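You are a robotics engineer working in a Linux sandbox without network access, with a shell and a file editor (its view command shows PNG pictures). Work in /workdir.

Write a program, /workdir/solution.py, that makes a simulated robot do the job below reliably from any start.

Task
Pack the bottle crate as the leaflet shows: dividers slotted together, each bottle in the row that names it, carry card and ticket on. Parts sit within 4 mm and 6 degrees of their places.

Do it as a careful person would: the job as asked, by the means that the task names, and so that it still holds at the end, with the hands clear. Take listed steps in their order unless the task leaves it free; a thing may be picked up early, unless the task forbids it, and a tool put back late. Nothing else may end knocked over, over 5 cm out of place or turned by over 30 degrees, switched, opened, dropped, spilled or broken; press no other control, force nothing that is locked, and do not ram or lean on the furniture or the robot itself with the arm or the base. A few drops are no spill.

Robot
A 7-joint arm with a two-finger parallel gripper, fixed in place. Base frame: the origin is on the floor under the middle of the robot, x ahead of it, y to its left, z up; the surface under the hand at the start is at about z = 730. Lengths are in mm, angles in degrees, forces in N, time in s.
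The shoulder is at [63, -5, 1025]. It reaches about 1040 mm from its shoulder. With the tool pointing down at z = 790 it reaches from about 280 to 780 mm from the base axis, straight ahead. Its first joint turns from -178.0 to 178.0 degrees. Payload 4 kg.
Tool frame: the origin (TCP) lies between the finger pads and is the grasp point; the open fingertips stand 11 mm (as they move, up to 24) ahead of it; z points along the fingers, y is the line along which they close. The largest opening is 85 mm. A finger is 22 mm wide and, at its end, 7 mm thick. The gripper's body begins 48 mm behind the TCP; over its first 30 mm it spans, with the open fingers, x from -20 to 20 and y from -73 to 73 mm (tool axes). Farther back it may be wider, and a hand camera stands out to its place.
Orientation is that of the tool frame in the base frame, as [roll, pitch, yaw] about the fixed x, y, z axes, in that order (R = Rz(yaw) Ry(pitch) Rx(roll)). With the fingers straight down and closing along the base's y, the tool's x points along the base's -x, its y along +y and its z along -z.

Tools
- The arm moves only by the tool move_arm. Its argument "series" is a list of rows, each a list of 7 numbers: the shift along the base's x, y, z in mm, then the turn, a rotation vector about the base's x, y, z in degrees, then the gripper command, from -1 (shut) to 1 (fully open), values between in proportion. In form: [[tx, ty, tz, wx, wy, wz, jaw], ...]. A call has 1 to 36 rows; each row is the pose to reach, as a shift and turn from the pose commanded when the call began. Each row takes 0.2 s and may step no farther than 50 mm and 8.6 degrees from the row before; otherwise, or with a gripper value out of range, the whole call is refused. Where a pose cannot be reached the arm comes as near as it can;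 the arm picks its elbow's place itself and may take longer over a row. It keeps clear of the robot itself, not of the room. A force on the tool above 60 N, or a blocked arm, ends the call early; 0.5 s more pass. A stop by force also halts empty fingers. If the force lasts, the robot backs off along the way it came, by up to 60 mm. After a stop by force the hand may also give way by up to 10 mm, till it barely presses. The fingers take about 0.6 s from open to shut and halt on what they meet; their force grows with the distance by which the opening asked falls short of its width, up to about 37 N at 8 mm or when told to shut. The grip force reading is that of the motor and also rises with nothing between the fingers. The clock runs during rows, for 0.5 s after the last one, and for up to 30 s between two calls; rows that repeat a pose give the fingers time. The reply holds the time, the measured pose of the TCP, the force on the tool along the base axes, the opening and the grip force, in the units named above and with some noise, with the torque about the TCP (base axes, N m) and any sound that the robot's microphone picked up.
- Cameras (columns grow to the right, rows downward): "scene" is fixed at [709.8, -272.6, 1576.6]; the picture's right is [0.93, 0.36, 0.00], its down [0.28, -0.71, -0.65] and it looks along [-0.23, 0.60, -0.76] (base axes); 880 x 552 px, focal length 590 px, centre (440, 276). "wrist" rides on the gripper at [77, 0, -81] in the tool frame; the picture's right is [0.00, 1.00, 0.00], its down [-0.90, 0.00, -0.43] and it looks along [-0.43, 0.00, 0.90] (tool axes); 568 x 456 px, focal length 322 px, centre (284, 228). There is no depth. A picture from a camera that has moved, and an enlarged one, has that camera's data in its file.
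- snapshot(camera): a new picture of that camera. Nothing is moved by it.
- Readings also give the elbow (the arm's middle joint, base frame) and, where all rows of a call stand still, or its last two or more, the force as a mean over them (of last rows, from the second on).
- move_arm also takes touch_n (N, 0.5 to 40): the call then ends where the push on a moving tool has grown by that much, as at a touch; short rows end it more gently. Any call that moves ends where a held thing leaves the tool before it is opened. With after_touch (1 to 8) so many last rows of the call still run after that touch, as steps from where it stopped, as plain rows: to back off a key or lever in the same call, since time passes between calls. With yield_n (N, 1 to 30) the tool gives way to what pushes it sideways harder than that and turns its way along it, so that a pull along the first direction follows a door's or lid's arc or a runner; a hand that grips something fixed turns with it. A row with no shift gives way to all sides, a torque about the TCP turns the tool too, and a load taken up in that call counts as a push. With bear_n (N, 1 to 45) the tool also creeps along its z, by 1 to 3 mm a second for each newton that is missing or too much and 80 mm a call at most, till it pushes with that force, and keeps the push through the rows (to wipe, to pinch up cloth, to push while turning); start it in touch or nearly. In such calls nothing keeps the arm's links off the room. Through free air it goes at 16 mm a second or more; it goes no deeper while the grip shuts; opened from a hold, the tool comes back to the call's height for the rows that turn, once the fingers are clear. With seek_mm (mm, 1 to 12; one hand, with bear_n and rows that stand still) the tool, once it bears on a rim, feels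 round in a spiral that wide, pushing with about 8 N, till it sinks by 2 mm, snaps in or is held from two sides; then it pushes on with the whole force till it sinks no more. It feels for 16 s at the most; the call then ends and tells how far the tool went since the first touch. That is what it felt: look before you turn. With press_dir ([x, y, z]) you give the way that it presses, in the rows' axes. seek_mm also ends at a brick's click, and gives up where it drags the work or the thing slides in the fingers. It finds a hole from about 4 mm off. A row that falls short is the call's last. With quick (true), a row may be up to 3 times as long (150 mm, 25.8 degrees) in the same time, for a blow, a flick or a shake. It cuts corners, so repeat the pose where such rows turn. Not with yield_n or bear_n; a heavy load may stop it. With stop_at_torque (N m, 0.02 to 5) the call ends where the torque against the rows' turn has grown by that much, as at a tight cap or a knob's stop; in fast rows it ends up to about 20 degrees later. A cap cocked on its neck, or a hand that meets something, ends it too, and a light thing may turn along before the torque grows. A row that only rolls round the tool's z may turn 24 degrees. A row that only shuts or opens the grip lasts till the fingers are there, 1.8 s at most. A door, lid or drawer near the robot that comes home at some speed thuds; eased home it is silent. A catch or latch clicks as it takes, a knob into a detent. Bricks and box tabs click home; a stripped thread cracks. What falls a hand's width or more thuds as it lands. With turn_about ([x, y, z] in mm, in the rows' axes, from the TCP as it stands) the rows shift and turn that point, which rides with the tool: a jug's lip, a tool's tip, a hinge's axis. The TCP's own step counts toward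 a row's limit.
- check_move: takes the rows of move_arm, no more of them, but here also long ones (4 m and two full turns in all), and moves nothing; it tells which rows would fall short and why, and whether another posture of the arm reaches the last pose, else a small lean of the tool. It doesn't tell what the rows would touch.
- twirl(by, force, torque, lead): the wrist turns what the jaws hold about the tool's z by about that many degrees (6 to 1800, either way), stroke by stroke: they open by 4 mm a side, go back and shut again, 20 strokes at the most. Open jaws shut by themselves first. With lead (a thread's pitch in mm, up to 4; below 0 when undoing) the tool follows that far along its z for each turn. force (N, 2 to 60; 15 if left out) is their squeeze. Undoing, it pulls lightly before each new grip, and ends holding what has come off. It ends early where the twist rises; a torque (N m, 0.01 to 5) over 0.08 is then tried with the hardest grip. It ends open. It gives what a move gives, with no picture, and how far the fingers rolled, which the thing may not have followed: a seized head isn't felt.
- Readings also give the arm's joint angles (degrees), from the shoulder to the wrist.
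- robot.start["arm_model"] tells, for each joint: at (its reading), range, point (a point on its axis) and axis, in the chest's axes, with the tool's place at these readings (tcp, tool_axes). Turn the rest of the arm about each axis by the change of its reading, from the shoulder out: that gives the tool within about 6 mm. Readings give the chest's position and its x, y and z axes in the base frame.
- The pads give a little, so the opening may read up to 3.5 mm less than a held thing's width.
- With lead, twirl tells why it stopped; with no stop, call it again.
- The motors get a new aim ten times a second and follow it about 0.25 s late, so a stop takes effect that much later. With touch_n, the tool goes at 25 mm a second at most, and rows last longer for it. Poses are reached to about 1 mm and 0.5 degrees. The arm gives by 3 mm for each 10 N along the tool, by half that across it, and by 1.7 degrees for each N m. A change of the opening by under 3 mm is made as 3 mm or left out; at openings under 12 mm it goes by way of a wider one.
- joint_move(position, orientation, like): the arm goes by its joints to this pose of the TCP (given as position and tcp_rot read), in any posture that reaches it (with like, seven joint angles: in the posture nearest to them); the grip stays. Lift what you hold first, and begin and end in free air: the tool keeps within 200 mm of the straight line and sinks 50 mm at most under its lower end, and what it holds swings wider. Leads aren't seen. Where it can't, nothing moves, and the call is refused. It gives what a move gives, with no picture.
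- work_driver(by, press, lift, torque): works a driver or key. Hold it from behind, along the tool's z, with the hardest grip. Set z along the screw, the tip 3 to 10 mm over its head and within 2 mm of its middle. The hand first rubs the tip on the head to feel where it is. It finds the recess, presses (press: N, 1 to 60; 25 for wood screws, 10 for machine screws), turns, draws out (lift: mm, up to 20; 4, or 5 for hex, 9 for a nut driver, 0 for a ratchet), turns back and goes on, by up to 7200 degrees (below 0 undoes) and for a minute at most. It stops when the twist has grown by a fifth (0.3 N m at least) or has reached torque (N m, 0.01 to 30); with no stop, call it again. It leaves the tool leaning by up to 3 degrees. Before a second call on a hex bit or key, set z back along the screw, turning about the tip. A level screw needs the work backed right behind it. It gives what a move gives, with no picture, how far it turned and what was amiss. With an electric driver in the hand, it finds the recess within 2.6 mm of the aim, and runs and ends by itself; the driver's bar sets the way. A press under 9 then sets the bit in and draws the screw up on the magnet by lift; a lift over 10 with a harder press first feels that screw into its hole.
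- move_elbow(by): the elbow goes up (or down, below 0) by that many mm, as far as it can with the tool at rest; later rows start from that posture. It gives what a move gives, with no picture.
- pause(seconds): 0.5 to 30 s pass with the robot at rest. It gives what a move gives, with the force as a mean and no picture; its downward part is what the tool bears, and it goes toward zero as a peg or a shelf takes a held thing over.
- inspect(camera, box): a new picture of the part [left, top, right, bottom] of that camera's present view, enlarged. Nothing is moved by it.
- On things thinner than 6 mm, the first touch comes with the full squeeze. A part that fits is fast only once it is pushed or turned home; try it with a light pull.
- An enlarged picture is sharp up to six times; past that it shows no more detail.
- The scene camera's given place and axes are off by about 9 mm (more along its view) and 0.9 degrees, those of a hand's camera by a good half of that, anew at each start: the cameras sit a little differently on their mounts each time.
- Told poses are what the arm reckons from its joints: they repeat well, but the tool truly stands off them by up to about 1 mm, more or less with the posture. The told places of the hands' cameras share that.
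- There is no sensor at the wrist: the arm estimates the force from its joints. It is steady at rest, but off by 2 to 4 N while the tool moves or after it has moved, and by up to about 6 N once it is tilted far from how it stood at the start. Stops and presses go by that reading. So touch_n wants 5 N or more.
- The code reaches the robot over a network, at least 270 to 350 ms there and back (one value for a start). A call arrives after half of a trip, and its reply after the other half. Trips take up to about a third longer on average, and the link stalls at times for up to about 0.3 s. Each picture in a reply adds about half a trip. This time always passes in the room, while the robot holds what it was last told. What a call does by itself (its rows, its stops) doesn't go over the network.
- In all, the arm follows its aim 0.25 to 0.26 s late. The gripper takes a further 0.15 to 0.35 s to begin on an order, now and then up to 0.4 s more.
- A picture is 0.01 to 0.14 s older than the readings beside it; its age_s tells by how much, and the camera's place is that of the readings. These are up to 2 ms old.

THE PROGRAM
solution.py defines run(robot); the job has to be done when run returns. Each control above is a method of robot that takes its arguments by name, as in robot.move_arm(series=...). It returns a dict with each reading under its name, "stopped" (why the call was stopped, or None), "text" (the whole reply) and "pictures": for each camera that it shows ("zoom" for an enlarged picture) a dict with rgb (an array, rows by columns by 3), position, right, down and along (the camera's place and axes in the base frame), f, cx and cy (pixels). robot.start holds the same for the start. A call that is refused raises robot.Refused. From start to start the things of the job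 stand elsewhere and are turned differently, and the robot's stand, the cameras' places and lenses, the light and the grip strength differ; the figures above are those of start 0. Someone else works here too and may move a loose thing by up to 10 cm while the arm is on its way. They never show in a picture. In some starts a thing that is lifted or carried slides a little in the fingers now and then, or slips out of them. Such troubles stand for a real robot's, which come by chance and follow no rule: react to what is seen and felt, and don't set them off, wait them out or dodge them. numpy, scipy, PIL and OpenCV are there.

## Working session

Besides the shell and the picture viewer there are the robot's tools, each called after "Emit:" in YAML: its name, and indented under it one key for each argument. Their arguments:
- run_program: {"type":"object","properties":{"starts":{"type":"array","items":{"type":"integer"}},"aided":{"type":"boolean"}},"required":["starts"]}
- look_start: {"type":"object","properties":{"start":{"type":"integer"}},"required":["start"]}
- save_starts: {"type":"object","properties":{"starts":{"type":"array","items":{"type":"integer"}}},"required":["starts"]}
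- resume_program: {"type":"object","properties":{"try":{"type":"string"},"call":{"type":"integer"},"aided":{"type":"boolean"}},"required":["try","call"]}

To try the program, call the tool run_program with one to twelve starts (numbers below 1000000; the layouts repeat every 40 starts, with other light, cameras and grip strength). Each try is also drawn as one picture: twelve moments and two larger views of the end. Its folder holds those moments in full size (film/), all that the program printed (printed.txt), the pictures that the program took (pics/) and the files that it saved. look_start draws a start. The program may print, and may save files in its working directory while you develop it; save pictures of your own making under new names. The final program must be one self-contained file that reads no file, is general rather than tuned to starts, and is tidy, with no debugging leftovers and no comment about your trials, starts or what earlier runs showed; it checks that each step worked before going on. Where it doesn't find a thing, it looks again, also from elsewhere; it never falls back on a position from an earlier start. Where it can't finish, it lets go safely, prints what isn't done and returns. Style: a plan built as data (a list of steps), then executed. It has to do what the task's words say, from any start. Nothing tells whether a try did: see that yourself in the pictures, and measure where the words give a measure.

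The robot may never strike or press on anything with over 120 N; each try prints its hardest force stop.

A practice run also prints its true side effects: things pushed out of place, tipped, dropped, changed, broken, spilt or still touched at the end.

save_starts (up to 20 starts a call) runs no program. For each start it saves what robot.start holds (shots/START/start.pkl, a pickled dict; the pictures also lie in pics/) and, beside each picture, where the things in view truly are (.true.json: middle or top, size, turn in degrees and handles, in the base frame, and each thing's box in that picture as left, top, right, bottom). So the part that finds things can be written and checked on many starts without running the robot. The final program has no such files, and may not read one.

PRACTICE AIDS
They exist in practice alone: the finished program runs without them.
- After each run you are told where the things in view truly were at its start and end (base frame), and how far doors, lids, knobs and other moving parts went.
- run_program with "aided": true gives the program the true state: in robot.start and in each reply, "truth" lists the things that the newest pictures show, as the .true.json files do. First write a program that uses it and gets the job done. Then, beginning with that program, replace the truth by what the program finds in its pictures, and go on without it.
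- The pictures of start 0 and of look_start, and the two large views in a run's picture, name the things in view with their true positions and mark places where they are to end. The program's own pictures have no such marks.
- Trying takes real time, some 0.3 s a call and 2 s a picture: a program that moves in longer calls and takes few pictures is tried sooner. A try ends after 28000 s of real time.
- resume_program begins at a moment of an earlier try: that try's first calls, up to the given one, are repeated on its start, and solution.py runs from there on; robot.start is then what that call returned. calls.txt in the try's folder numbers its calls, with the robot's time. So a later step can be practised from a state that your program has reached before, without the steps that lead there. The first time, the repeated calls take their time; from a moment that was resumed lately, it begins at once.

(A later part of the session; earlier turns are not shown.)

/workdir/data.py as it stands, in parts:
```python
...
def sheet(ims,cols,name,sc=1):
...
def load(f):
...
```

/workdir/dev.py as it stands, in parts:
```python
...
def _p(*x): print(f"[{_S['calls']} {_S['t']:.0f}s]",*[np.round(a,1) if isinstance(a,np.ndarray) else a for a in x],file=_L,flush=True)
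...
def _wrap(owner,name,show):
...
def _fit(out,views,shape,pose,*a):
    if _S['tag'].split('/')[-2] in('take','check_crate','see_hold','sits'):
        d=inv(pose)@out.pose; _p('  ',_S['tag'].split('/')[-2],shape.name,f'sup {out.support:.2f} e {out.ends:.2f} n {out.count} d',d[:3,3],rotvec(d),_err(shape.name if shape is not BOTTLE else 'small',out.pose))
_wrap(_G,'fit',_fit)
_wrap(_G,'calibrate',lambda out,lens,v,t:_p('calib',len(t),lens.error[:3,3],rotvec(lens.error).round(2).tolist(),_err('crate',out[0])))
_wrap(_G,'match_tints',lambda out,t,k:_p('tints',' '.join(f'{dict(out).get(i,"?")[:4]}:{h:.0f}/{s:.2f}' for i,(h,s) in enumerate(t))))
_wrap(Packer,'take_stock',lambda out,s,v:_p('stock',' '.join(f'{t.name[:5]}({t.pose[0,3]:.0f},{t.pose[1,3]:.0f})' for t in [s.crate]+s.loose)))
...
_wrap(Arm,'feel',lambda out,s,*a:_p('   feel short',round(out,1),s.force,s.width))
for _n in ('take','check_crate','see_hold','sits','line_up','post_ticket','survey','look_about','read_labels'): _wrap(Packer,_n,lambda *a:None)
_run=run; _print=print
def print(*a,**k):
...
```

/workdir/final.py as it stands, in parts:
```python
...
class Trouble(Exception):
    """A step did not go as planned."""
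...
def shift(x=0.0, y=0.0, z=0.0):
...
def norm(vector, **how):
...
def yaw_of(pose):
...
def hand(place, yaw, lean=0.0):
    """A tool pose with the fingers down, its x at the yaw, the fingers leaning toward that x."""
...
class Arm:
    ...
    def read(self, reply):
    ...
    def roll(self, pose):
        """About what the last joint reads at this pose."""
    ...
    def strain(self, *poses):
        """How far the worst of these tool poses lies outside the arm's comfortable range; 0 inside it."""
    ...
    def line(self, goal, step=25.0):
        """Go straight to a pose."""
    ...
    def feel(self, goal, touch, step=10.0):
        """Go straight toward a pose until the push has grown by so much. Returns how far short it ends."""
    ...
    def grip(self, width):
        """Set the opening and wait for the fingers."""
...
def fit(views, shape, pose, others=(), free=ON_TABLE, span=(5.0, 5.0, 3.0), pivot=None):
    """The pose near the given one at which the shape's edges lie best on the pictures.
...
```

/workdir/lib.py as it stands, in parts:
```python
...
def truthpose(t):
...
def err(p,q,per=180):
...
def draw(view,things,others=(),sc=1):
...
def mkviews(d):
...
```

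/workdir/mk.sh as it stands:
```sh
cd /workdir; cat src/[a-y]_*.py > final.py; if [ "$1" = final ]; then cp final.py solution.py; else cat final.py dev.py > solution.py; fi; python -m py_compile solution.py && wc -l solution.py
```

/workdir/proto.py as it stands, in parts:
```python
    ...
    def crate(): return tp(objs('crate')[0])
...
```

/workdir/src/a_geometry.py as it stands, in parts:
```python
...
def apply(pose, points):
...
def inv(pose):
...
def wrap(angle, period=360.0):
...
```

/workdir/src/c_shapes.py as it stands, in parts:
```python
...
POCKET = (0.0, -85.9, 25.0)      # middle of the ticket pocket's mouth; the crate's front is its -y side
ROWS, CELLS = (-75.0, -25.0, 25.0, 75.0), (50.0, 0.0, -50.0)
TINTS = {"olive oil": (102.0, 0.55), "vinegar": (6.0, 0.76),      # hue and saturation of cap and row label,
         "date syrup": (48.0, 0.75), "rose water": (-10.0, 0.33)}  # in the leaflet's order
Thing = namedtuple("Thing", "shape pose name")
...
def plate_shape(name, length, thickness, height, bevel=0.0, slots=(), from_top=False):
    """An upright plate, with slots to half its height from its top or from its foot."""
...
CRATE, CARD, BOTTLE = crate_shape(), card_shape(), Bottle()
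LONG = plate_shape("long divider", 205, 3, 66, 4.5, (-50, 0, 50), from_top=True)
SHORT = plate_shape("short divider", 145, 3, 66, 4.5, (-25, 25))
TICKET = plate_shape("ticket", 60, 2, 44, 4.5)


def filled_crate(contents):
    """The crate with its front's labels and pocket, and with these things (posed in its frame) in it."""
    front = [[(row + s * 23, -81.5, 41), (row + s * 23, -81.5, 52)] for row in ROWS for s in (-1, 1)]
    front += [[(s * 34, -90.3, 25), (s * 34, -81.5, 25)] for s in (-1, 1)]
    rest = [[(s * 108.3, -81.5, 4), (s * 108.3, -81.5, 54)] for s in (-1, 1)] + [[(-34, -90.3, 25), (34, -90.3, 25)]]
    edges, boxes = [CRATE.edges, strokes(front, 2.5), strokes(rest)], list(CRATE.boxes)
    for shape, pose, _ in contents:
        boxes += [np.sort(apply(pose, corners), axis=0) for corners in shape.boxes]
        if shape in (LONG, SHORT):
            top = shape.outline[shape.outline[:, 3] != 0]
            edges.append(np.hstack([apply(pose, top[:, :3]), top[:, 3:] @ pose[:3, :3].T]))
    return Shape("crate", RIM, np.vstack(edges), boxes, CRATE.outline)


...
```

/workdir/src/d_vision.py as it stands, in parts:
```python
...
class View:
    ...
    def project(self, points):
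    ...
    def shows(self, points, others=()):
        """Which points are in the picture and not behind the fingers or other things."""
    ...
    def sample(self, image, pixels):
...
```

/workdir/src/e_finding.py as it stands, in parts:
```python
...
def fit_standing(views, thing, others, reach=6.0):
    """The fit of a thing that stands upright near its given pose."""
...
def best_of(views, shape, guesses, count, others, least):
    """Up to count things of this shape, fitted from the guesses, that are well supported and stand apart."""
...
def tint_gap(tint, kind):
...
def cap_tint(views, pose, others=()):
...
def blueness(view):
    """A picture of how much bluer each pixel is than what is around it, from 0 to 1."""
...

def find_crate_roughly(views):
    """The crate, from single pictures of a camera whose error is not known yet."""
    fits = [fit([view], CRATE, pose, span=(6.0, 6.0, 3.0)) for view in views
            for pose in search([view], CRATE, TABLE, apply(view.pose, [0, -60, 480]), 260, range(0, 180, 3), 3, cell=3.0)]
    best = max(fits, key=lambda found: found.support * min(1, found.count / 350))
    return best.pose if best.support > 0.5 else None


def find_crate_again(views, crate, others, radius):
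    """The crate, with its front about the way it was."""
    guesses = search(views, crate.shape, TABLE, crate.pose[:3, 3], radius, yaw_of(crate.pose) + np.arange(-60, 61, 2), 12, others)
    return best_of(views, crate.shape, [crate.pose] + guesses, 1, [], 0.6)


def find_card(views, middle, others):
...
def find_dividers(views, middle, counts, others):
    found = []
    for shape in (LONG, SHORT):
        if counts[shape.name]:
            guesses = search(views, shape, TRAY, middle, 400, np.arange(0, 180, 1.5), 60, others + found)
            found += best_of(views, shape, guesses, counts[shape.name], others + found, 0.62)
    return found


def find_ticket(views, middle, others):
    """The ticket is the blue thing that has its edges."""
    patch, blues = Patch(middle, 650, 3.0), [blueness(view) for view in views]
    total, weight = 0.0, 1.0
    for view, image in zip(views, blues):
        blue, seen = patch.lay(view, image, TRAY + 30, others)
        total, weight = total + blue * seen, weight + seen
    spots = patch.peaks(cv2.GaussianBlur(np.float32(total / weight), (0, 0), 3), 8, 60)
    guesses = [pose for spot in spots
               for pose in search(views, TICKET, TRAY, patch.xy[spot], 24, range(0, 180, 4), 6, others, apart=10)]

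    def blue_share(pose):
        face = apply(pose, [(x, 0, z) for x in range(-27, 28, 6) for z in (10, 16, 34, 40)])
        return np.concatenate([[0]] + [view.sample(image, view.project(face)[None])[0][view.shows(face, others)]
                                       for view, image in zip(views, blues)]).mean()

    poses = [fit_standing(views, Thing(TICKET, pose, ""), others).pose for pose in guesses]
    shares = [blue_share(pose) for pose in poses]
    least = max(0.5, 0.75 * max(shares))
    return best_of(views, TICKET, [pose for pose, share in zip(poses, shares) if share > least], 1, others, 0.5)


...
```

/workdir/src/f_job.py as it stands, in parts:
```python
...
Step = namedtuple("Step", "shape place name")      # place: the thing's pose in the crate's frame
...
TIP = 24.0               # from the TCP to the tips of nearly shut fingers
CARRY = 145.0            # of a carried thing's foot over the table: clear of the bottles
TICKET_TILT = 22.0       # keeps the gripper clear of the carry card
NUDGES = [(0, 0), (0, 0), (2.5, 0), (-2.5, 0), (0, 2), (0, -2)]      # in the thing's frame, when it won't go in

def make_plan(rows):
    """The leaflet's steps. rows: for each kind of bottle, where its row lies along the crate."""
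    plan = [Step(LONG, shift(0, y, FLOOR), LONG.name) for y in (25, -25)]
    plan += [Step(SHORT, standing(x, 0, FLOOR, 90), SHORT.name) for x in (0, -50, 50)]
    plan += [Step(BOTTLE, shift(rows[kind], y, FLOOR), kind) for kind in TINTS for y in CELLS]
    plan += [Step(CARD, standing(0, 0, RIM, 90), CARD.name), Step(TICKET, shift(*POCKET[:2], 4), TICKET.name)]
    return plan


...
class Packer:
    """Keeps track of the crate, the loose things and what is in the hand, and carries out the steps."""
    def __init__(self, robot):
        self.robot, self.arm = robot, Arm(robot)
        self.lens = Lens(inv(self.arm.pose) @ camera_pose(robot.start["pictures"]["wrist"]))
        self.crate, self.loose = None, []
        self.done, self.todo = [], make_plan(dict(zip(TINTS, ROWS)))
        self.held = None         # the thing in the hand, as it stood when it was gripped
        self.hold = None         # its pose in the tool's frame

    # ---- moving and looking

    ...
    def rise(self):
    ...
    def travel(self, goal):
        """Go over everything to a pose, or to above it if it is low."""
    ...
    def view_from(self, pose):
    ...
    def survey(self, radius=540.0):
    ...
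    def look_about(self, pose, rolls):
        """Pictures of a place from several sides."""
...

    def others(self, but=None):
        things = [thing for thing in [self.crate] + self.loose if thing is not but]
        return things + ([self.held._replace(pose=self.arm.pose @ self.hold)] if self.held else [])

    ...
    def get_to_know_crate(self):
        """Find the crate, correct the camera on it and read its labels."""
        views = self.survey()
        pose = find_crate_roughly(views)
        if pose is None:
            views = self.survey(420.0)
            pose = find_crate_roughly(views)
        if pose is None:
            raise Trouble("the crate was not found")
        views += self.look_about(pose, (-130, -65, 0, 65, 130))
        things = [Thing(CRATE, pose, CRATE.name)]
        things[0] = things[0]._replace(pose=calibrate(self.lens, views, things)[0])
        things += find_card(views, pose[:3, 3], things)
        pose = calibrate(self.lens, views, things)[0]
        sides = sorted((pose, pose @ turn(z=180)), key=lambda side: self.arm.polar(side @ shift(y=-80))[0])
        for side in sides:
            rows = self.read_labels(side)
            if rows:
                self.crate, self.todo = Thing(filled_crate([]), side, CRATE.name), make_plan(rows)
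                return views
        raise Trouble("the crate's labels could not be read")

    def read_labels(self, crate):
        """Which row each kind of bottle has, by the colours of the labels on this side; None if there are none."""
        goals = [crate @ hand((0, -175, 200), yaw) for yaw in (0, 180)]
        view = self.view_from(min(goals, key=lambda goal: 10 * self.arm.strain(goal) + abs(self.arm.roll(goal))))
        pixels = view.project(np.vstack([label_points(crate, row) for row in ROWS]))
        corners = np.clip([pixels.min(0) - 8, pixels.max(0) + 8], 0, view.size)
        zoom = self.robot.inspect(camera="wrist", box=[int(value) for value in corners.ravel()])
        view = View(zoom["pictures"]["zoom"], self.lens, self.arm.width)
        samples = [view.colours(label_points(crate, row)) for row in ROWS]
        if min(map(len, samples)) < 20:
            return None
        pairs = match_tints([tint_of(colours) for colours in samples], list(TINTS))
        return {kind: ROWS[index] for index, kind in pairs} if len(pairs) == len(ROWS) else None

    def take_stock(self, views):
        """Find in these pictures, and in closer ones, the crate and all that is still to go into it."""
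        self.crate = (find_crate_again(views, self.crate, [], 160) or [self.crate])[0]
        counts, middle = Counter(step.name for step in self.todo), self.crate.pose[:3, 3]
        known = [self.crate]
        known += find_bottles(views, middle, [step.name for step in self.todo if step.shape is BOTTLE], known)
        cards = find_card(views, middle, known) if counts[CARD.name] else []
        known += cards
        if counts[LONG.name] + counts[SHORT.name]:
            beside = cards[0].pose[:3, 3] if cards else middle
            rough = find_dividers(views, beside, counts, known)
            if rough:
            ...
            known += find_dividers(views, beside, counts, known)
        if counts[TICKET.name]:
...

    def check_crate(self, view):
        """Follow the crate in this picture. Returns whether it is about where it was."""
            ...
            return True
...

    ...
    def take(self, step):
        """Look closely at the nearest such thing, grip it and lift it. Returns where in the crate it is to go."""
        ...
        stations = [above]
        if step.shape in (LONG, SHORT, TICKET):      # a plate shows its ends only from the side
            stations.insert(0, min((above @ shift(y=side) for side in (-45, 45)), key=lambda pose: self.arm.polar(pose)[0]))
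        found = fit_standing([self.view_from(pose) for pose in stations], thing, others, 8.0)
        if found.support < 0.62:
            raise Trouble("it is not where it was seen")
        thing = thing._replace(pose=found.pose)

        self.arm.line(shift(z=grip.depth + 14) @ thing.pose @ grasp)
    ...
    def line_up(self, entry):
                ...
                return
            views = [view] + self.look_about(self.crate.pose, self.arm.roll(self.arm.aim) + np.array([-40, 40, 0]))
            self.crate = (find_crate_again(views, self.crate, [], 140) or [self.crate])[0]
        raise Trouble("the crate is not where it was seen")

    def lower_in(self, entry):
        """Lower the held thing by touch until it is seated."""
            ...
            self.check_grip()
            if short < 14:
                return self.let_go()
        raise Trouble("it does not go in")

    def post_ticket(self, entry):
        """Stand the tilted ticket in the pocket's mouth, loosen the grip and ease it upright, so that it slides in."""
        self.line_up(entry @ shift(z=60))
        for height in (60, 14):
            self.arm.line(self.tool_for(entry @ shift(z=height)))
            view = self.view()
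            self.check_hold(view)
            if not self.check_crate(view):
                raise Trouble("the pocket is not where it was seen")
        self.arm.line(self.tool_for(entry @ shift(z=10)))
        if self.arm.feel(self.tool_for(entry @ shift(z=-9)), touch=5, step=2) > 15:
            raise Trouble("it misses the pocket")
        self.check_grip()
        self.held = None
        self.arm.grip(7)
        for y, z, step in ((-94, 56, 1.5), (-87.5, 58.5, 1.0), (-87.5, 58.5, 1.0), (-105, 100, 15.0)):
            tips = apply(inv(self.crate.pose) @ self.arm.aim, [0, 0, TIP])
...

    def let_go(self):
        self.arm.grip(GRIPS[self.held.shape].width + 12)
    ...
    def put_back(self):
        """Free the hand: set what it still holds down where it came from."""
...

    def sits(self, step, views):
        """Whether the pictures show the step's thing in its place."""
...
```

View /workdir/start0/pics/000_scene.png

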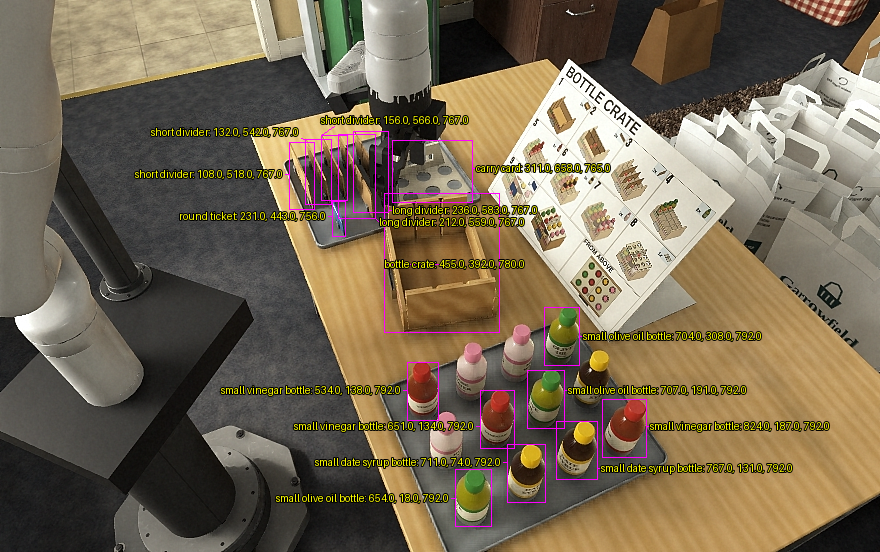

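```bash
cd /workdir && ls runs runs/012* && cat t11.py t12.py data.py sh.py && cat runs/012_start7/log.txt | cut -c1-170 | head -70
```

```text
runs:
002_start1
003_start4
004_start4
005_start4
006_start4
007_start10
007_start15
008_start0
008_start13
008_start2
008_start7
008_start8
008_start9
009_start0
010_start0
011_start10
011_start13
011_start15
011_start2
011_start7
011_start8
012_start0
012_start7

runs/012_start0:
calls.txt
data.pkl
film
film.png
log.txt
pics
printed.txt
solution.py

runs/012_start7:
calls.txt
data.pkl
film
film.png
log.txt
pics
printed.txt
solution.py
from lib import *
import inspect
src=open('src/e_finding.py').read(); exec(src[src.index('def find_ticket'):src.index('def find_bottles')].replace("    least = max(","    print('   ',np.sort(shares)[::-1][:8],end=' ')\n    least = max("))
D=loadall(); errs=pickle.load(open('tmp/errs.pkl','rb'))
for s,d in D.items():
    lens,V=mkviews(d); lens.error=errs[s]
    T=things_of(d['truth']); tk=[t for t in T if t.shape is TICKET][0]; crate=[t for t in T if t.shape is CRATE]
    for views,others in ((V['survey'],crate),(V['survey']+V['short']+V['long'],[t for t in T if t is not tk])):
        t0=time.time(); f=find_ticket(views,crate[0].pose[:3,3],others)
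        print(s,round(time.time()-t0,1),[(err(t.pose,tk.pose),round(fit_standing(views,t,others).support,2)) for t in f])
from lib import *
plan=make_plan(dict(zip(TINTS,ROWS)))
for r in ('012_start0','012_start7'):
    d=run_views(r); L=d['log']
    # takes of plates: side view + hover view
    takes=[e for e in L if e['tag'].endswith('/take')]
    T=things_of(d['truth'])
    for k in range(0,min(len(takes),20),4):
        vs=[takes[k]['view'],takes[k+1]['view']]; T=things_of(takes[k+1]['truth']); tip=apply(vs[1].tool,[0,0,24])
        t=min(T,key=lambda t:norm(t.pose[:2,3]-tip[:2])); oth=[o for o in T if o is not t]
        out=[]
        for sh,dx in ((t.shape,0),(t.shape,50),(t.shape,-50),(LONG if t.shape is SHORT else SHORT,30),(LONG if t.shape is SHORT else SHORT,-30),(LONG if t.shape is SHORT else SHORT,0)):
            f=fit_standing(vs,Thing(sh,t.pose@shift(x=dx),''),oth,8.); out.append(f'{f.support:.2f}/{f.ends:.2f}')
        print(r,t.name,out)
    if r=='012_start0':
        crate=d['crate']
        S=[e for e in L if e['tag']=='start']
        for k,e in enumerate(S[:18]):
            out=[]
            for j in (k,k+1,k+2,k+3):
                if j>=len(plan): continue
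                st=plan[j]; oth=[Thing(filled_crate(plan[:k+(j>k)]),crate,'')]
                f=fit([e['view']],st.shape,crate@st.place,oth,*(((0,1),(3,3)) if st.shape is BOTTLE else ((1,5),(2,2))))
                out.append(f'{st.name[:5]} {f.support:.2f}/{f.count}')
            print(k,out)
import pickle,glob,cv2,numpy as np
def loadall():
    out={}
    for f in sorted(glob.glob('runs/00[78]_start*/data.pkl')):
        d=pickle.load(open(f,'rb'))
        for e in d['log']: e['pic']['rgb']=cv2.imdecode(e['pic']['rgb'],1)
        out[int(f.split('start')[1].split('/')[0])]=d
    return out
def sheet(ims,cols,name,sc=1):
    ims=[cv2.resize(np.ascontiguousarray(i[:,:,::-1]),None,fx=sc,fy=sc,interpolation=cv2.INTER_AREA if sc<1 else cv2.INTER_CUBIC) for i in ims]
    H=max(i.shape[0] for i in ims); W=max(i.shape[1] for i in ims)
    ims=[np.pad(i,((0,H-i.shape[0]),(0,W-i.shape[1]),(0,0))) for i in ims]
    while len(ims)%cols: ims.append(ims[0]*0)
    cv2.imwrite(name,np.vstack([np.hstack(ims[i:i+cols]) for i in range(0,len(ims),cols)]))
def load(f):
    d=pickle.load(open(f,'rb'))
    for e in d['log']: e['pic']['rgb']=cv2.imdecode(e['pic']['rgb'],1)
    return d
import sys,cv2,glob
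from data import sheet
run,cols,sc=sys.argv[1],int(sys.argv[2]),float(sys.argv[3])
ims=[]
for n in sys.argv[4:]:
    f=sorted(glob.glob(f'runs/{run}/pics/{int(n):03d}_*.png'))[-1]
    im=cv2.imread(f)[:,:,::-1].copy(); cv2.putText(im,n,(5,25),0,.8,(0,255,255),2); ims.append(im)
sheet(ims,cols,'tmp/a.png',sc)
[26 53s] calib 1 [-0.1  0.1  6.1] [0.16, 0.72, -0.29] truth[0.9 0.7 0. ] yaw 0.1 tilt 0
[26 53s] calib 2 [ 0.2 -0.3  6. ] [0.09, 0.65, -0.25] truth[0.9 0.7 0. ] yaw 0.2 tilt 0
[29 63s] tints oliv:100/0.54 vine:8/0.69 date:52/0.58 rose:-10/0.32
[29 63s] tints oliv:105/0.55 rose:-11/0.37 vine:6/0.67 rose:-13/0.37 oliv:106/0.58 date:46/0.86 vine:5/0.78 rose:-11/0.40 date:46/0.84 date:47/0.85 oliv:104/0.53 vine:6/0
[35 99s] stock crate(434,175) olive(565,-81) rose (405,-81) vineg(325,-81) rose (485,-81) olive(485,-166) date (485,-251) vineg(405,-166) rose (325,-166) date (405,-251) 
[35 99s] long divider lean 0 strain 0 joints [ 35.  45. -39.  59.  17.  81.  74.]
[39 121s]    take long divider sup 0.95 n 213 d [0.5 0.3 0. ] [0. 0. 0.] truth[0.3 0.8 0. ] yaw 0.4 tilt 0
[41 123s]    take long divider sup 0.97 n 107 d [-0.3 -0.1  0. ] [ 0.   0.  -0.1] truth[0.6 0.8 0. ] yaw 0.4 tilt 0
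[42 126s]    feel short -0.1 [ 0.4 -1.1  1.8] 20.0
[48 136s]    check_crate crate sup 0.91 n 390 d [-0.1  0.2  0. ] [0. 0. 0.] truth[-0.7 -0.9  0. ] yaw 0.2 tilt 0
[50 144s]    stop: stopped in row 16: the force on the tool changed by as much as was ask [-1.1 -1.   1.8] 2.7
[50 144s]    feel short 2.3 [-1.1 -1.   1.8] 2.7
[53 148s]    check_crate crate sup 0.92 n 357 d [ 0.  -0.4  0. ] [ 0.  0. -0.] truth[-0.8 -0.4  0. ] yaw 0.2 tilt 0
[53 148s]    sits long divider sup 0.95 n 104 d [-5.4  0.9  0. ] [0.  0.  0.2] truth[ 4.6 -0.8  0. ] yaw 0.1 tilt 0
[53 148s] !! long divider: it is not seen in its place
[68 175s] tints rose:-11/0.39 rose:-12/0.37 vine:5/0.77 vine:5/0.69 oliv:105/0.54 date:46/0.84 rose:-14/0.37 oliv:105/0.55 date:46/0.86 oliv:105/0.58 date:47/0.85 vine:5/
[75 203s] stock crate(434,175) rose (325,-166) rose (405,-81) vineg(405,-167) vineg(325,-81) olive(325,-251) date (405,-252) rose (485,-81) olive(565,-81) date (485,-251)
[75 203s] long divider lean 0 strain 0 joints [ 27.  55. -70.  58.  41.  89.  61.]
[79 218s]    take long divider sup 0.69 n 213 d [-0.2  0.   0. ] [ 0.  0. -0.] 
[81 220s]    take long divider sup 0.76 n 99 d [6.5 0.1 0. ] [0.  0.  0.1] 
[82 223s]    feel short -0.1 [-0.2 -0.3  1.2] 20.0
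[88 233s]    check_crate crate sup 0.96 n 380 d [ 0. -0.  0.] [ 0.   0.  -0.1] truth[-0.8 -0.7  0. ] yaw 0.2 tilt 0
[90 239s]    stop: stopped in row 9: the force on the tool changed by as much as was aske [ 0.  -0.9  1.2] 2.7
[90 239s]    feel short 68.2 [ 0.  -0.9  1.2] 2.7
[93 242s]    check_crate crate sup 0.96 n 379 d [-0.1 -0.1  0. ] [0. 0. 0.] truth[-0.7 -0.5  0. ] yaw 0.2 tilt 0
[95 249s]    stop: stopped in row 9: the force on the tool changed by as much as was aske [-0.3 -0.7  1.3] 2.7
[95 249s]    feel short 68.4 [-0.3 -0.7  1.3] 2.7
[98 252s]    check_crate crate sup 0.96 n 386 d [0.1 0.2 0. ] [ 0.  0. -0.] truth[-0.8 -0.7  0. ] yaw 0.2 tilt 0
[100 258s]    stop: stopped in row 9: the force on the tool changed by as much as was aske [-1.  -1.3  1. ] 2.7
[100 258s]    feel short 69.5 [-1.  -1.3  1. ] 2.7
[103 261s]    check_crate crate sup 0.97 n 380 d [-2.2  0.2  0. ] [0.  0.  0.3] truth[-0.6  0.   0. ] yaw -0.1 tilt 0
[105 267s]    stop: stopped in row 9: the force on the tool changed by as much as was aske [-0.3 -0.6  1. ] 2.7
[105 267s]    feel short 69.2 [-0.3 -0.6  1. ] 2.7
[108 270s]    check_crate crate sup 0.93 n 391 d [-0.  -0.2  0. ] [0.  0.  0.1] truth[-0.6  0.3  0. ] yaw -0.2 tilt 0
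[110 276s]    stop: stopped in row 9: the force on the tool changed by as much as was aske [ 0.  -0.5  1.8] 2.7
[110 276s]    feel short 69.1 [ 0.  -0.5  1.8] 2.7
[113 280s]    check_crate crate sup 0.94 n 387 d [-0.3 -1.1  0. ] [0.  0.  0.5] truth[-0.4  0.3  0. ] yaw 0.3 tilt 0
[115 286s]    stop: stopped in row 9: the force on the tool changed by as much as was aske [-0.6 -1.   2.1] 3.2
[115 286s]    feel short 69.4 [-0.6 -1.   2.1] 3.2
[115 286s] !! long divider: it does not go in
[118 297s]    stop: stopped in row 16: the force on the tool changed by as much as was ask [-0.3 -0.4  1.8] 2.7
[118 297s]    feel short 7.1 [-0.3 -0.4  1.8] 2.7
[135 326s] tints rose:-11/0.40 rose:-11/0.38 vine:5/0.70 vine:5/0.77 oliv:105/0.54 rose:-14/0.37 date:45/0.85 oliv:105/0.55 date:45/0.86 oliv:106/0.58 date:46/0.85 vine:6
[142 357s] stock crate(434,178) rose (325,-166) rose (405,-81) vineg(325,-81) vineg(405,-166) olive(325,-251) rose (485,-81) date (405,-252) olive(566,-81) date (484,-251
[142 357s] long divider lean 0 strain 0 joints [ 26.  59. -83.  60.  52.  93.  54.]
[146 374s]    take long divider sup 0.86 n 221 d [0.3 0.  0. ] [ 0.  0. -0.] 
[148 376s]    take long divider sup 0.90 n 109 d [-2.9  0.1  0. ] [0. 0. 0.] 
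[149 379s]    feel short 0.0 [-1.   0.4  2.2] 20.0
[155 389s]    check_crate crate sup 0.96 n 380 d [-0.3  0.1  0. ] [ 0.   0.  -0.1] truth[-1.1 -0.3  0. ] yaw 0.5 tilt 0
[157 395s]    stop: stopped in row 9: the force on the tool changed by as much as was aske [-0.2 -0.1  1.6] 2.7
[157 395s]    feel short 68.6 [-0.2 -0.1  1.6] 2.7
[160 398s]    check_crate crate sup 0.96 n 376 d [ 0.1 -0.4  0. ] [0. 0. 0.] truth[-1.2  0.2  0. ] yaw 0.5 tilt 0
[162 405s]    stop: stopped in row 9: the force on the tool changed by as much as was aske [-0.5 -0.6  1.6] 2.7
[162 405s]    feel short 69.6 [-0.5 -0.6  1.6] 2.7
[165 408s]    check_crate crate sup 0.96 n 400 d [-0.1  0.   0. ] [0. 0. 0.] truth[-1.1  0.2  0. ] yaw 0.4 tilt 0
[167 414s]    stop: stopped in row 9: the force on the tool changed by as much as was aske [ 0.6 -1.4  2. ] 2.7
[167 414s]    feel short 69.6 [ 0.6 -1.4  2. ] 2.7
[170 417s]    check_crate crate sup 0.96 n 380 d [-1.6  0.1  0. ] [0.  0.  0.3] truth[-0.5  0.   0. ] yaw 0.1 tilt 0
[172 423s]    stop: stopped in row 9: the force on the tool changed by as much as was aske [-0.7 -0.6  1.4] 2.7
[172 423s]    feel short 69.7 [-0.7 -0.6  1.4] 2.7
[175 426s]    check_crate crate sup 0.95 n 389 d [ 0.  -0.1  0. ] [0.  0.  0.1] truth[-0.6  0.1  0. ] yaw -0.0 tilt 0
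[177 432s]    stop: stopped in row 9: the force on the tool changed by as much as was aske [ 0.  -0.1  2.6] 3.2
[177 432s]    feel short 69.6 [ 0.  -0.1  2.6] 3.2
[180 435s]    check_crate crate sup 0.94 n 388 d [-0.3 -1.   0. ] [0.  0.  0.5] truth[-0.3  0.1  0. ] yaw 0.5 tilt 0
[182 442s]    stop: stopped in row 9: the force on the tool changed by as much as was aske [-1.4 -1.1  1.4] 2.7
[182 442s]    feel short 69.6 [-1.4 -1.1  1.4] 2.7
[182 442s] !! long divider: it does not go in
[185 453s]    stop: stopped in row 14: the force on the tool changed by as much as was ask [1.3 0.2 0.6] 2.7
[185 453s]    feel short 22.9 [1.3 0.2 0.6] 2.7
[202 483s] tints rose:-11/0.39 vine:5/0.71 rose:-12/0.37 vine:5/0.78 oliv:105/0.54 rose:-13/0.38 date:45/0.85 oliv:105/0.56 date:45/0.85 oliv:106/0.59 date:46/0.86 vine:5
```

```bash
cd /workdir && cat > t13.py <<'E'
from lib import *
for s in (2,7,8,10,13,15):
    d=load(f'runs/011_start{s}/data.pkl'); L=d['log']
    print(s,[ (e['tag']) for e in L[-8:]])
    T=L[-1]['truth']; cr=[t for t in T if 'crate' in t['name']][0]
    for t in T:
        if 'ticket' in t['name'] or 'card' in t['name']: print('   ',t['name'],apply(inv(truthpose(cr)),t['centre']),t['tilt'],t['foot_top_z'],wrap(t['yaw']-cr['yaw'],180))
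E
python t13.py; grep -n "ticket" -A28 proto2.py | tail -50 | cut -c1-200
```

```text
2 ['ticket:look', 'ticket:lift', 'ticket:hover', 'ticket:near', 'ticket:seat', 'ticket:open', 'ticket:pushed', 'ticket:off']
    carry card [ -1.14   0.47 131.  ] 0 [830.0, 892.0] 0.0
    round ticket [  0.75 -85.96  26.  ] 0 [734.0, 778.0] 0.0
7 ['ticket:look', 'ticket:lift', 'ticket:hover', 'ticket:near', 'ticket:seat', 'ticket:open', 'ticket:pushed', 'ticket:off']
    carry card [ -1.   -0.4 131. ] 0 [830.0, 892.0] 0.0
    round ticket [  0.  -90.4  40. ] 14 [749.0, 792.0] 0.0
8 ['ticket:look', 'ticket:lift', 'ticket:hover', 'ticket:near', 'ticket:seat', 'ticket:open', 'ticket:pushed', 'ticket:off']
    carry card [  0.11   0.98 131.  ] 0 [830.0, 892.0] 0.0
    round ticket [  0.43 -90.4   40.  ] 15 [749.0, 792.0] 0.0
10 ['ticket:look', 'ticket:lift', 'ticket:hover', 'ticket:near', 'ticket:seat', 'ticket:open', 'ticket:pushed', 'ticket:off']
    carry card [  0.45   0.58 131.  ] 0 [830.0, 892.0] 0.0
    round ticket [  0.73 -85.79  26.  ] 0 [734.0, 778.0] 0.0
13 ['ticket:look', 'ticket:lift', 'ticket:hover', 'ticket:near', 'ticket:seat', 'ticket:open', 'ticket:pushed', 'ticket:off']
    carry card [  0.42   0.58 131.  ] 0 [830.0, 892.0] 0.0
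    round ticket [  0.95 -85.17  26.  ] 0 [734.0, 778.0] 0.0
15 ['ticket:look', 'ticket:lift', 'ticket:hover', 'ticket:near', 'ticket:seat', 'ticket:open', 'ticket:pushed', 'ticket:off']
    carry card [ -0.38   0.68 131.  ] 0 [830.0, 892.0] 0.0
    round ticket [  0.05 -86.01  26.  ] 0 [734.0, 778.0] 0.0
7:            if 'ticket' in t['name']: print('   ticket',np.round(apply(inv(crate),t['centre']),1),t['tilt'],t['foot_top_z'])
8-    crate=standing(455,392,730,-57)@shift(y=4.4); src=standing(231,443,734,-45)
9-    depth=12; th=16
10-    g=hand((0,0,44-depth),180,0)@shift(z=-24)
11-    a.jaw=a.jaw_for(20)
12-    a.swing(at_height(src@g,980)); a.line(shift(z=60)@src@g); snap()
13-    a.line(shift(z=depth+8)@src@g); a.line(src@g,touch=10); a.grip(0); say('grip')
14-    a.line(shift(z=25)@src@g,step=8); a.line(at_height(a.aim,960)); snap()
15-    seat=crate@shift(*POCKET)@turn(x=th)
16-    a.swing(at_height(seat@shift(z=60)@g,960)); snap()
17-    a.line(seat@shift(z=60)@g); a.line(seat@shift(z=8)@g); say('above'); snap()
18-    robot.inspect(camera='scene',box=[340,220,480,340])
19-    a.line(seat@shift(z=-12)@g,step=2,touch=5); say('seat'); snap()
20-    a.grip(7); say('open'); snap()
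21-    for k in range(4):
22-        a.line(a.aim@shift(z=-4),step=2); say('back'); snap()
23-    a.line(a.aim@shift(z=-60)); snap()
```

```bash
cd /workdir && cat > t13.py <<'E'
from lib import *
errs=pickle.load(open('tmp/errs.pkl','rb'))
plan=make_plan(dict(zip(TINTS,ROWS))); ims=[]
for s in (2,7,8,10,13,15):
    d=load(f'runs/011_start{s}/data.pkl'); lens,V=mkviews(d); lens.error=errs[s]
    T=d['log'][-1]['truth']; cr=truthpose([t for t in T if 'crate' in t['name']][0])
    v=V['ticket:off'][0]; shape=filled_crate(plan[:-1])
    f=fit([v],shape,cr,span=(3,3,2)); cr=f.pose
    pose=cr@plan[-1].place; oth=[Thing(shape,cr,'')]
    g=fit([v],TICKET,pose,oth,(0,2),(3.,3.))
    b=blueness(v)
    def share(zs): 
        pts=apply(pose,[(x,0,z) for x in range(-27,28,6) for z in zs]); m=v.shows(pts)
        return round(float(v.sample(b,v.project(pts)[None])[0][m].mean()),2),int(m.sum())
    print(s,round(f.support,2),round(g.support,2),g.count,err(g.pose,pose),share((38,41)),share((48,51)))
    ims.append(draw(v,[(TICKET,g.pose)],oth))
sheet(ims,3,'tmp/a.png',.7)
E
python t13.py
```

```text
2 0.8 0.82 39 [ 1.07  0.   -2.11  0.  ] (1.0, 20) (0.0, 20)
7 0.86 0.62 42 [ 1.33 -0.    5.05  0.  ] (0.34, 20) (0.0, 20)
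8 0.81 0.59 34 [-0.42 -0.    3.66  0.  ] (0.32, 20) (0.0, 18)
10 0.9 0.9 31 [ 0.02  0.   -1.7   0.  ] (1.0, 20) (0.0, 18)
13 0.84 0.79 42 [ 1.2   0.   -0.01  0.  ] (1.0, 20) (0.0, 20)
15 0.79 0.64 42 [ 0.74 -0.    0.58  0.  ] (1.0, 20) (0.11, 20)
```

View /workdir/tmp/a.png

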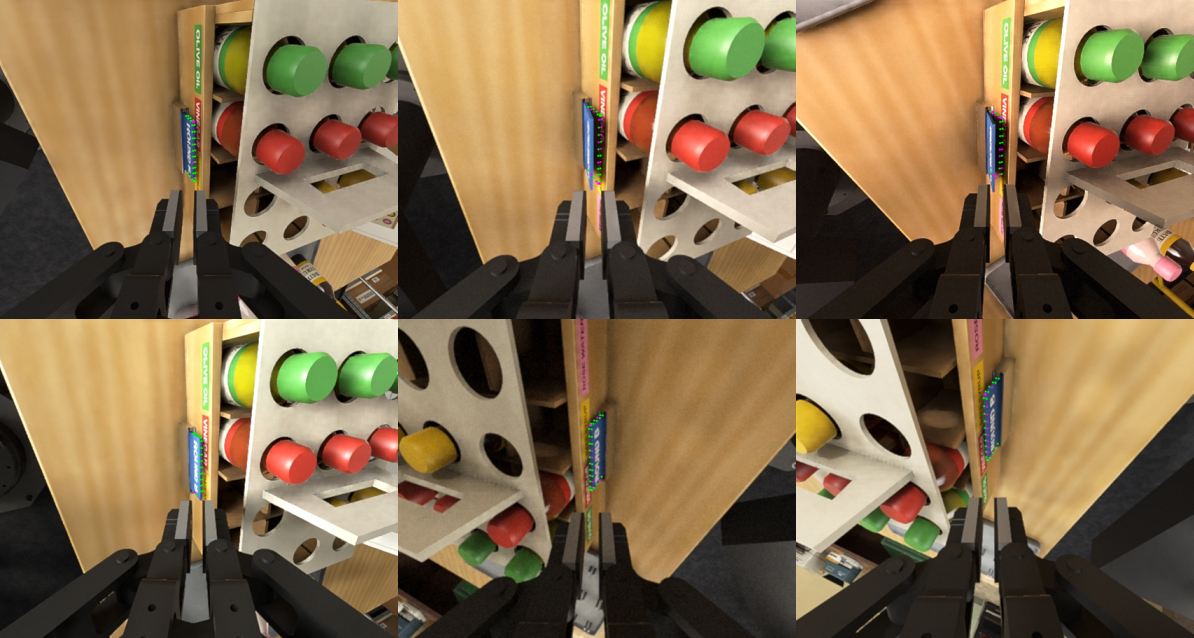

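```bash
cd /workdir && python - <<'E'
import re
p='src/e_finding.py'; s=open(p).read()
s=s.replace('''def find_crate_roughly(views):''','''def blue_share(views, blues, ticket, heights, others=()):
    """How blue the pictures are where the ticket's face would be at these heights."""
    face = apply(ticket, [(x, 0, z) for x in range(-27, 28, 6) for z in heights])
    samples = [view.sample(blue, view.project(face)[None])[0][view.shows(face, others)] for view, blue in zip(views, blues)]
    return np.concatenate([[0]] + samples).mean()


def best_rival(views, divider, others):
    """Dividers look alike from slot to slot: the best support for the other length, or for a place one slot along."""
    twin = SHORT if divider.shape is LONG else LONG
    rivals = [Thing(shape, divider.pose @ shift(side * x), "")
              for shape, x in ((divider.shape, 50), (twin, 30)) for side in (-1, 1)]
    return max(fit_standing(views, rival, others).support for rival in rivals)


def find_crate_roughly(views):''')
a=s.index('\n    def blue_share(pose):'); b=s.index('    poses = [fit_standing(views, Thing(TICKET')
s=s[:a]+s[b:]
s=s.replace("shares = [blue_share(pose) for pose in poses]","shares = [blue_share(views, blues, pose, (10, 16, 34, 40), others) for pose in poses]")
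open(p,'w').write(s)

p='src/f_job.py'; s=open(p).read()
s=s.replace('''        self.hold = None         # its pose in the tool's frame
''','''        self.hold = None         # its pose in the tool's frame
        self.seen_hold = None    # the same, as the last picture of it showed it
''')
s=s.replace('''    def others(self, but=None):''','''    def look_at_front(self, crate):
        goals = [crate @ hand((0, -175, 200), yaw) for yaw in (0, 180)]
        return self.view_from(min(goals, key=lambda goal: 10 * self.arm.strain(goal) + abs(self.arm.roll(goal))))

    def others(self, but=None):''')
s=s.replace('''        goals = [crate @ hand((0, -175, 200), yaw) for yaw in (0, 180)]
        view = self.view_from(min(goals, key=lambda goal: 10 * self.arm.strain(goal) + abs(self.arm.roll(goal))))
        pixels''','''        view = self.look_at_front(crate)
        pixels''')
s=s.replace('''        self.crate = (find_crate_again(views, self.crate, [], 160) or [self.crate])[0]
        counts, middle''','''        counts, middle''')
s=s.replace('''"""Find in these pictures, and in closer ones, the crate and all that is still to go into it."""''','''"""Find in these pictures, and in closer ones, all that is still to go into the crate."""''')
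s=s.replace('''        cards = find_card(views, middle, known) if counts[CARD.name] else []
''','''        cards = find_card(views, middle, known) if counts[CARD.name] else []
        if self.todo[0].shape is CARD and not cards:      # it may lie askew on the crate
            cards = best_of(views, CARD, [self.crate.pose @ self.todo[0].place], 1, [], 0.6)
''')
s=s.replace('''        found = fit_standing([self.view_from(pose) for pose in stations], thing, others, 8.0)
        if found.support < 0.62:
            raise Trouble("it is not where it was seen")
        thing = thing._replace(pose=found.pose)
''','''        views = [self.view_from(pose) for pose in stations]
        found = fit_standing(views, thing, others, 8.0)
        thing = thing._replace(pose=found.pose)
        if found.support < 0.62 or (step.shape in DIVIDERS and best_rival(views, thing, others) > found.support + 0.03):
            raise Trouble("it is not where it was seen")
''')
s=s.replace("if step.shape in (LONG, SHORT, TICKET):  ","if step.shape in (*DIVIDERS, TICKET):  ")
s=s.replace('''            if short < 14:
                return self.let_go()
        raise Trouble("it does not go in")
''','''            if short < 14:
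                shape, tool = self.held.shape, self.arm.aim
                self.let_go()
                if short > 5:      # it stands high, or it has slid down in the fingers
                    self.press_home(tool, self.crate.pose @ entry @ shift(z=shape.height))
                return
        raise Trouble("it does not go in")

    def press_home(self, tool, top):
        """Press on the top of a thing with shut fingers, till it is as low as it should be."""
        tool = shift(*(top[:3, 3] - apply(tool, [0, 0, TIP]))) @ tool
        self.arm.grip(0)
        self.arm.line(shift(z=20) @ tool)
        short = self.arm.feel(shift(z=-3) @ tool, touch=12, step=4)
        self.rise()
        if short > 7:
            raise Trouble("it stands too high")
''')
a=s.index("        for y, z, step in ((-94"); b=s.index("    def let_go")
s=s[:a]+'''        self.stroke([(-94, 56, 1.5), (-87.5, 58.5, 1.0), (-87.5, 58.5, 1.0), (-105, 100, 15.0)])
        tool = inv(self.crate.pose) @ self.arm.aim
        for _ in range(2):
            if self.ticket_sits():
                return
            self.arm.grip(0)      # it still leans out: push it upright from in front
            self.travel(self.crate.pose @ tool)
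            self.stroke([(-116, 80, 15.0), (-116, 52, 6.0), (-94, 52, 1.5), (-96, 52, 1.0), (-112, 100, 15.0)])

    def stroke(self, path):
        """Lead the fingertips along the crate's front. path: their y and z in its frame, and mm for each row."""
        for y, z, step in path:
            tips = apply(inv(self.crate.pose) @ self.arm.aim, [0, 0, TIP])
            self.arm.line(shift(*self.crate.pose[:3, :3] @ [0, y - tips[1], z - tips[2]]) @ self.arm.aim, step)

'''+s[b:]
a=s.index("    def sits("); 
s=s[:a]+'''    def shown_in_place(self, step, views):
        """Whether the pictures show the step's thing in its place."""
        others = [self.crate._replace(shape=filled_crate([other for other in self.done if other is not step]))]
        thing = Thing(step.shape, self.crate.pose @ step.place, step.name)
        if step.shape in DIVIDERS:      # the crate holds these lengthwise
            found = fit(views, step.shape, thing.pose, others, (1, 5), (2.0, 2.0))
        else:
            found = fit_standing(views, thing, others, 4.0)
        if step.shape is BOTTLE and tint_gap(cap_tint(views, found.pose), step.name) > 3.2:
            return False
        off = inv(thing.pose) @ found.pose
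        return found.support > 0.55 and found.count >= 30 and norm(off[:2, 3]) < 3.2 and abs(yaw_of(off)) < 4

    def ticket_sits(self):
        """Whether the ticket's blue reaches just as high as it does when the ticket is down in the pocket."""
        view = self.look_at_front(self.crate.pose)
        self.check_crate(view)
        below, above = (blue_share([view], [blueness(view)], self.crate.pose @ TICKET_PLACE, heights)
                        for heights in ((33, 37), (52, 56)))
        return below > 0.6 and above < 0.3

    def sits(self, step):
        """Look whether the step's thing is in its place: from here and, failing that, from several sides."""
        if step.shape is TICKET:
            return self.ticket_sits()
        view = self.view()
        if self.check_crate(view) and self.shown_in_place(step, [view]):
            return True
        views = self.look_about(self.crate.pose, (-90, 0, 90))
        self.follow_crate(views)
        return self.shown_in_place(step, views)

    # ---- the whole job

    def tick_off(self):
        self.done.append(self.todo.pop(0))
        self.crate = self.crate._replace(shape=filled_crate(self.done))

    def carry_out(self, step):
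        entry = self.take(step)
        if step.shape is TICKET:
            self.post_ticket(entry)
        else:
            self.lower_in(entry)
        if not self.sits(step):
            raise Trouble("it is not seen in its place")

    def recover(self):
        """Free the hand and find out anew how everything stands."""
        self.put_back()
        views = self.survey()
        self.follow_crate(views)
        if self.sits(self.todo[0]):
            self.tick_off()
        if self.todo:
            self.take_stock(views)

    def work_through(self):
        troubles = Counter()
        while self.todo:
            step = self.todo[0]
            try:
                self.carry_out(step)
                self.tick_off()
            except Trouble as trouble:
                print(f"{step.name}: {trouble}")
                troubles[len(self.todo)] += 1
                if troubles[len(self.todo)] == ATTEMPTS:
                    raise
                self.recover()

    def pack(self):
        self.take_stock(self.get_to_know_crate())
        self.work_through()
        card = next(step for step in self.done if step.shape is CARD)
        if not self.sits(card):      # it lies loose, and the hand has worked beside it
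            self.done, self.todo = [step for step in self.done if step is not card], [card]
            self.crate = self.crate._replace(shape=filled_crate(self.done))
            self.take_stock(self.survey())
            self.work_through()


def run(robot):
    packer = Packer(robot)
    try:
        packer.pack()
        print("The crate is packed.")
    except Trouble as trouble:
        print(f"Giving up: {trouble}. Not done: {', '.join(step.name for step in packer.todo)}.")
        packer.put_back()
'''
s=s.replace('''    def check_crate(self, view):''','''    def follow_crate(self, views):
        self.crate = (find_crate_again(views, self.crate, 150) or [self.crate])[0]

    def check_crate(self, view):''')
s=s.replace('''            views = [view] + self.look_about(self.crate.pose, self.arm.roll(self.arm.aim) + np.array([-40, 40, 0]))
            self.crate = (find_crate_again(views, self.crate, [], 140) or [self.crate])[0]
''','''            self.follow_crate([view] + self.look_about(self.crate.pose, self.arm.roll(self.arm.aim) + np.array([-40, 40, 0])))
''')
s=s.replace("Step(TICKET, shift(*POCKET[:2], 4), TICKET.name)","Step(TICKET, TICKET_PLACE, TICKET.name)")
s=s.replace('''TICKET_TILT = 22.0 ''','''TICKET_PLACE = shift(*POCKET[:2], 4)
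TICKET_TILT = 22.0 ''')
s=s.replace('''NUDGES = [''','''ATTEMPTS = 5             # at one step
NUDGES = [''')
s=s.replace('''                self.crate, self.todo = Thing(filled_crate([]), side, CRATE.name), make_plan(rows)
''','''                self.crate, self.todo = Thing(filled_crate([]), side, CRATE.name), make_plan(rows)
                self.follow_crate(views)
''')
open(p,'w').write(s)
p='src/e_finding.py'; s=open(p).read()
s=s.replace("def find_crate_again(views, crate, others, radius):","def find_crate_again(views, crate, radius):").replace("np.arange(-60, 61, 2), 12, others)","np.arange(-60, 61, 2), 12)")
s=s.replace("for shape in (LONG, SHORT):","for shape in DIVIDERS:")
open(p,'w').write(s)
p='src/c_shapes.py'; s=open(p).read()
s=s.replace('''TICKET = plate_shape("ticket", 60, 2, 44, 4.5)
''','''TICKET = plate_shape("ticket", 60, 2, 44, 4.5)
DIVIDERS = (LONG, SHORT)
''').replace("if shape in (LONG, SHORT):","if shape in DIVIDERS:")
open(p,'w').write(s)
p='dev.py'; s=open(p).read()
s=s.replace("('take','check_crate','see_hold','sits')","('take','check_crate','see_hold','shown_in_place')")
s=s.replace("for _n in ('take','check_crate','see_hold','sits','line_up','post_ticket','survey','look_about','read_labels')","for _n in ('take','check_crate','see_hold','sits','shown_in_place','ticket_sits','line_up','post_ticket','survey','look_about','read_labels','press_home')")
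s=s.replace("_wrap(_G,'fit',_fit)","_wrap(_G,'fit',_fit)\n_wrap(_G,'best_rival',lambda out,*a:_p('   rival',round(out,2)))\n_wrap(_G,'blue_share',lambda out,*a:_p('   blue',round(out,2)) if 'ticket_sits' in _S['tag'] else None)")
s=s.replace("if _S['tag'].split('/')[-2] in(","if _S['tag'].replace('/fit_standing','').split('/')[-2] in(")
open(p,'w').write(s)
E
sh mk.sh; python -m pyflakes final.py 2>/dev/null | head
```

```text
1277 solution.py
```

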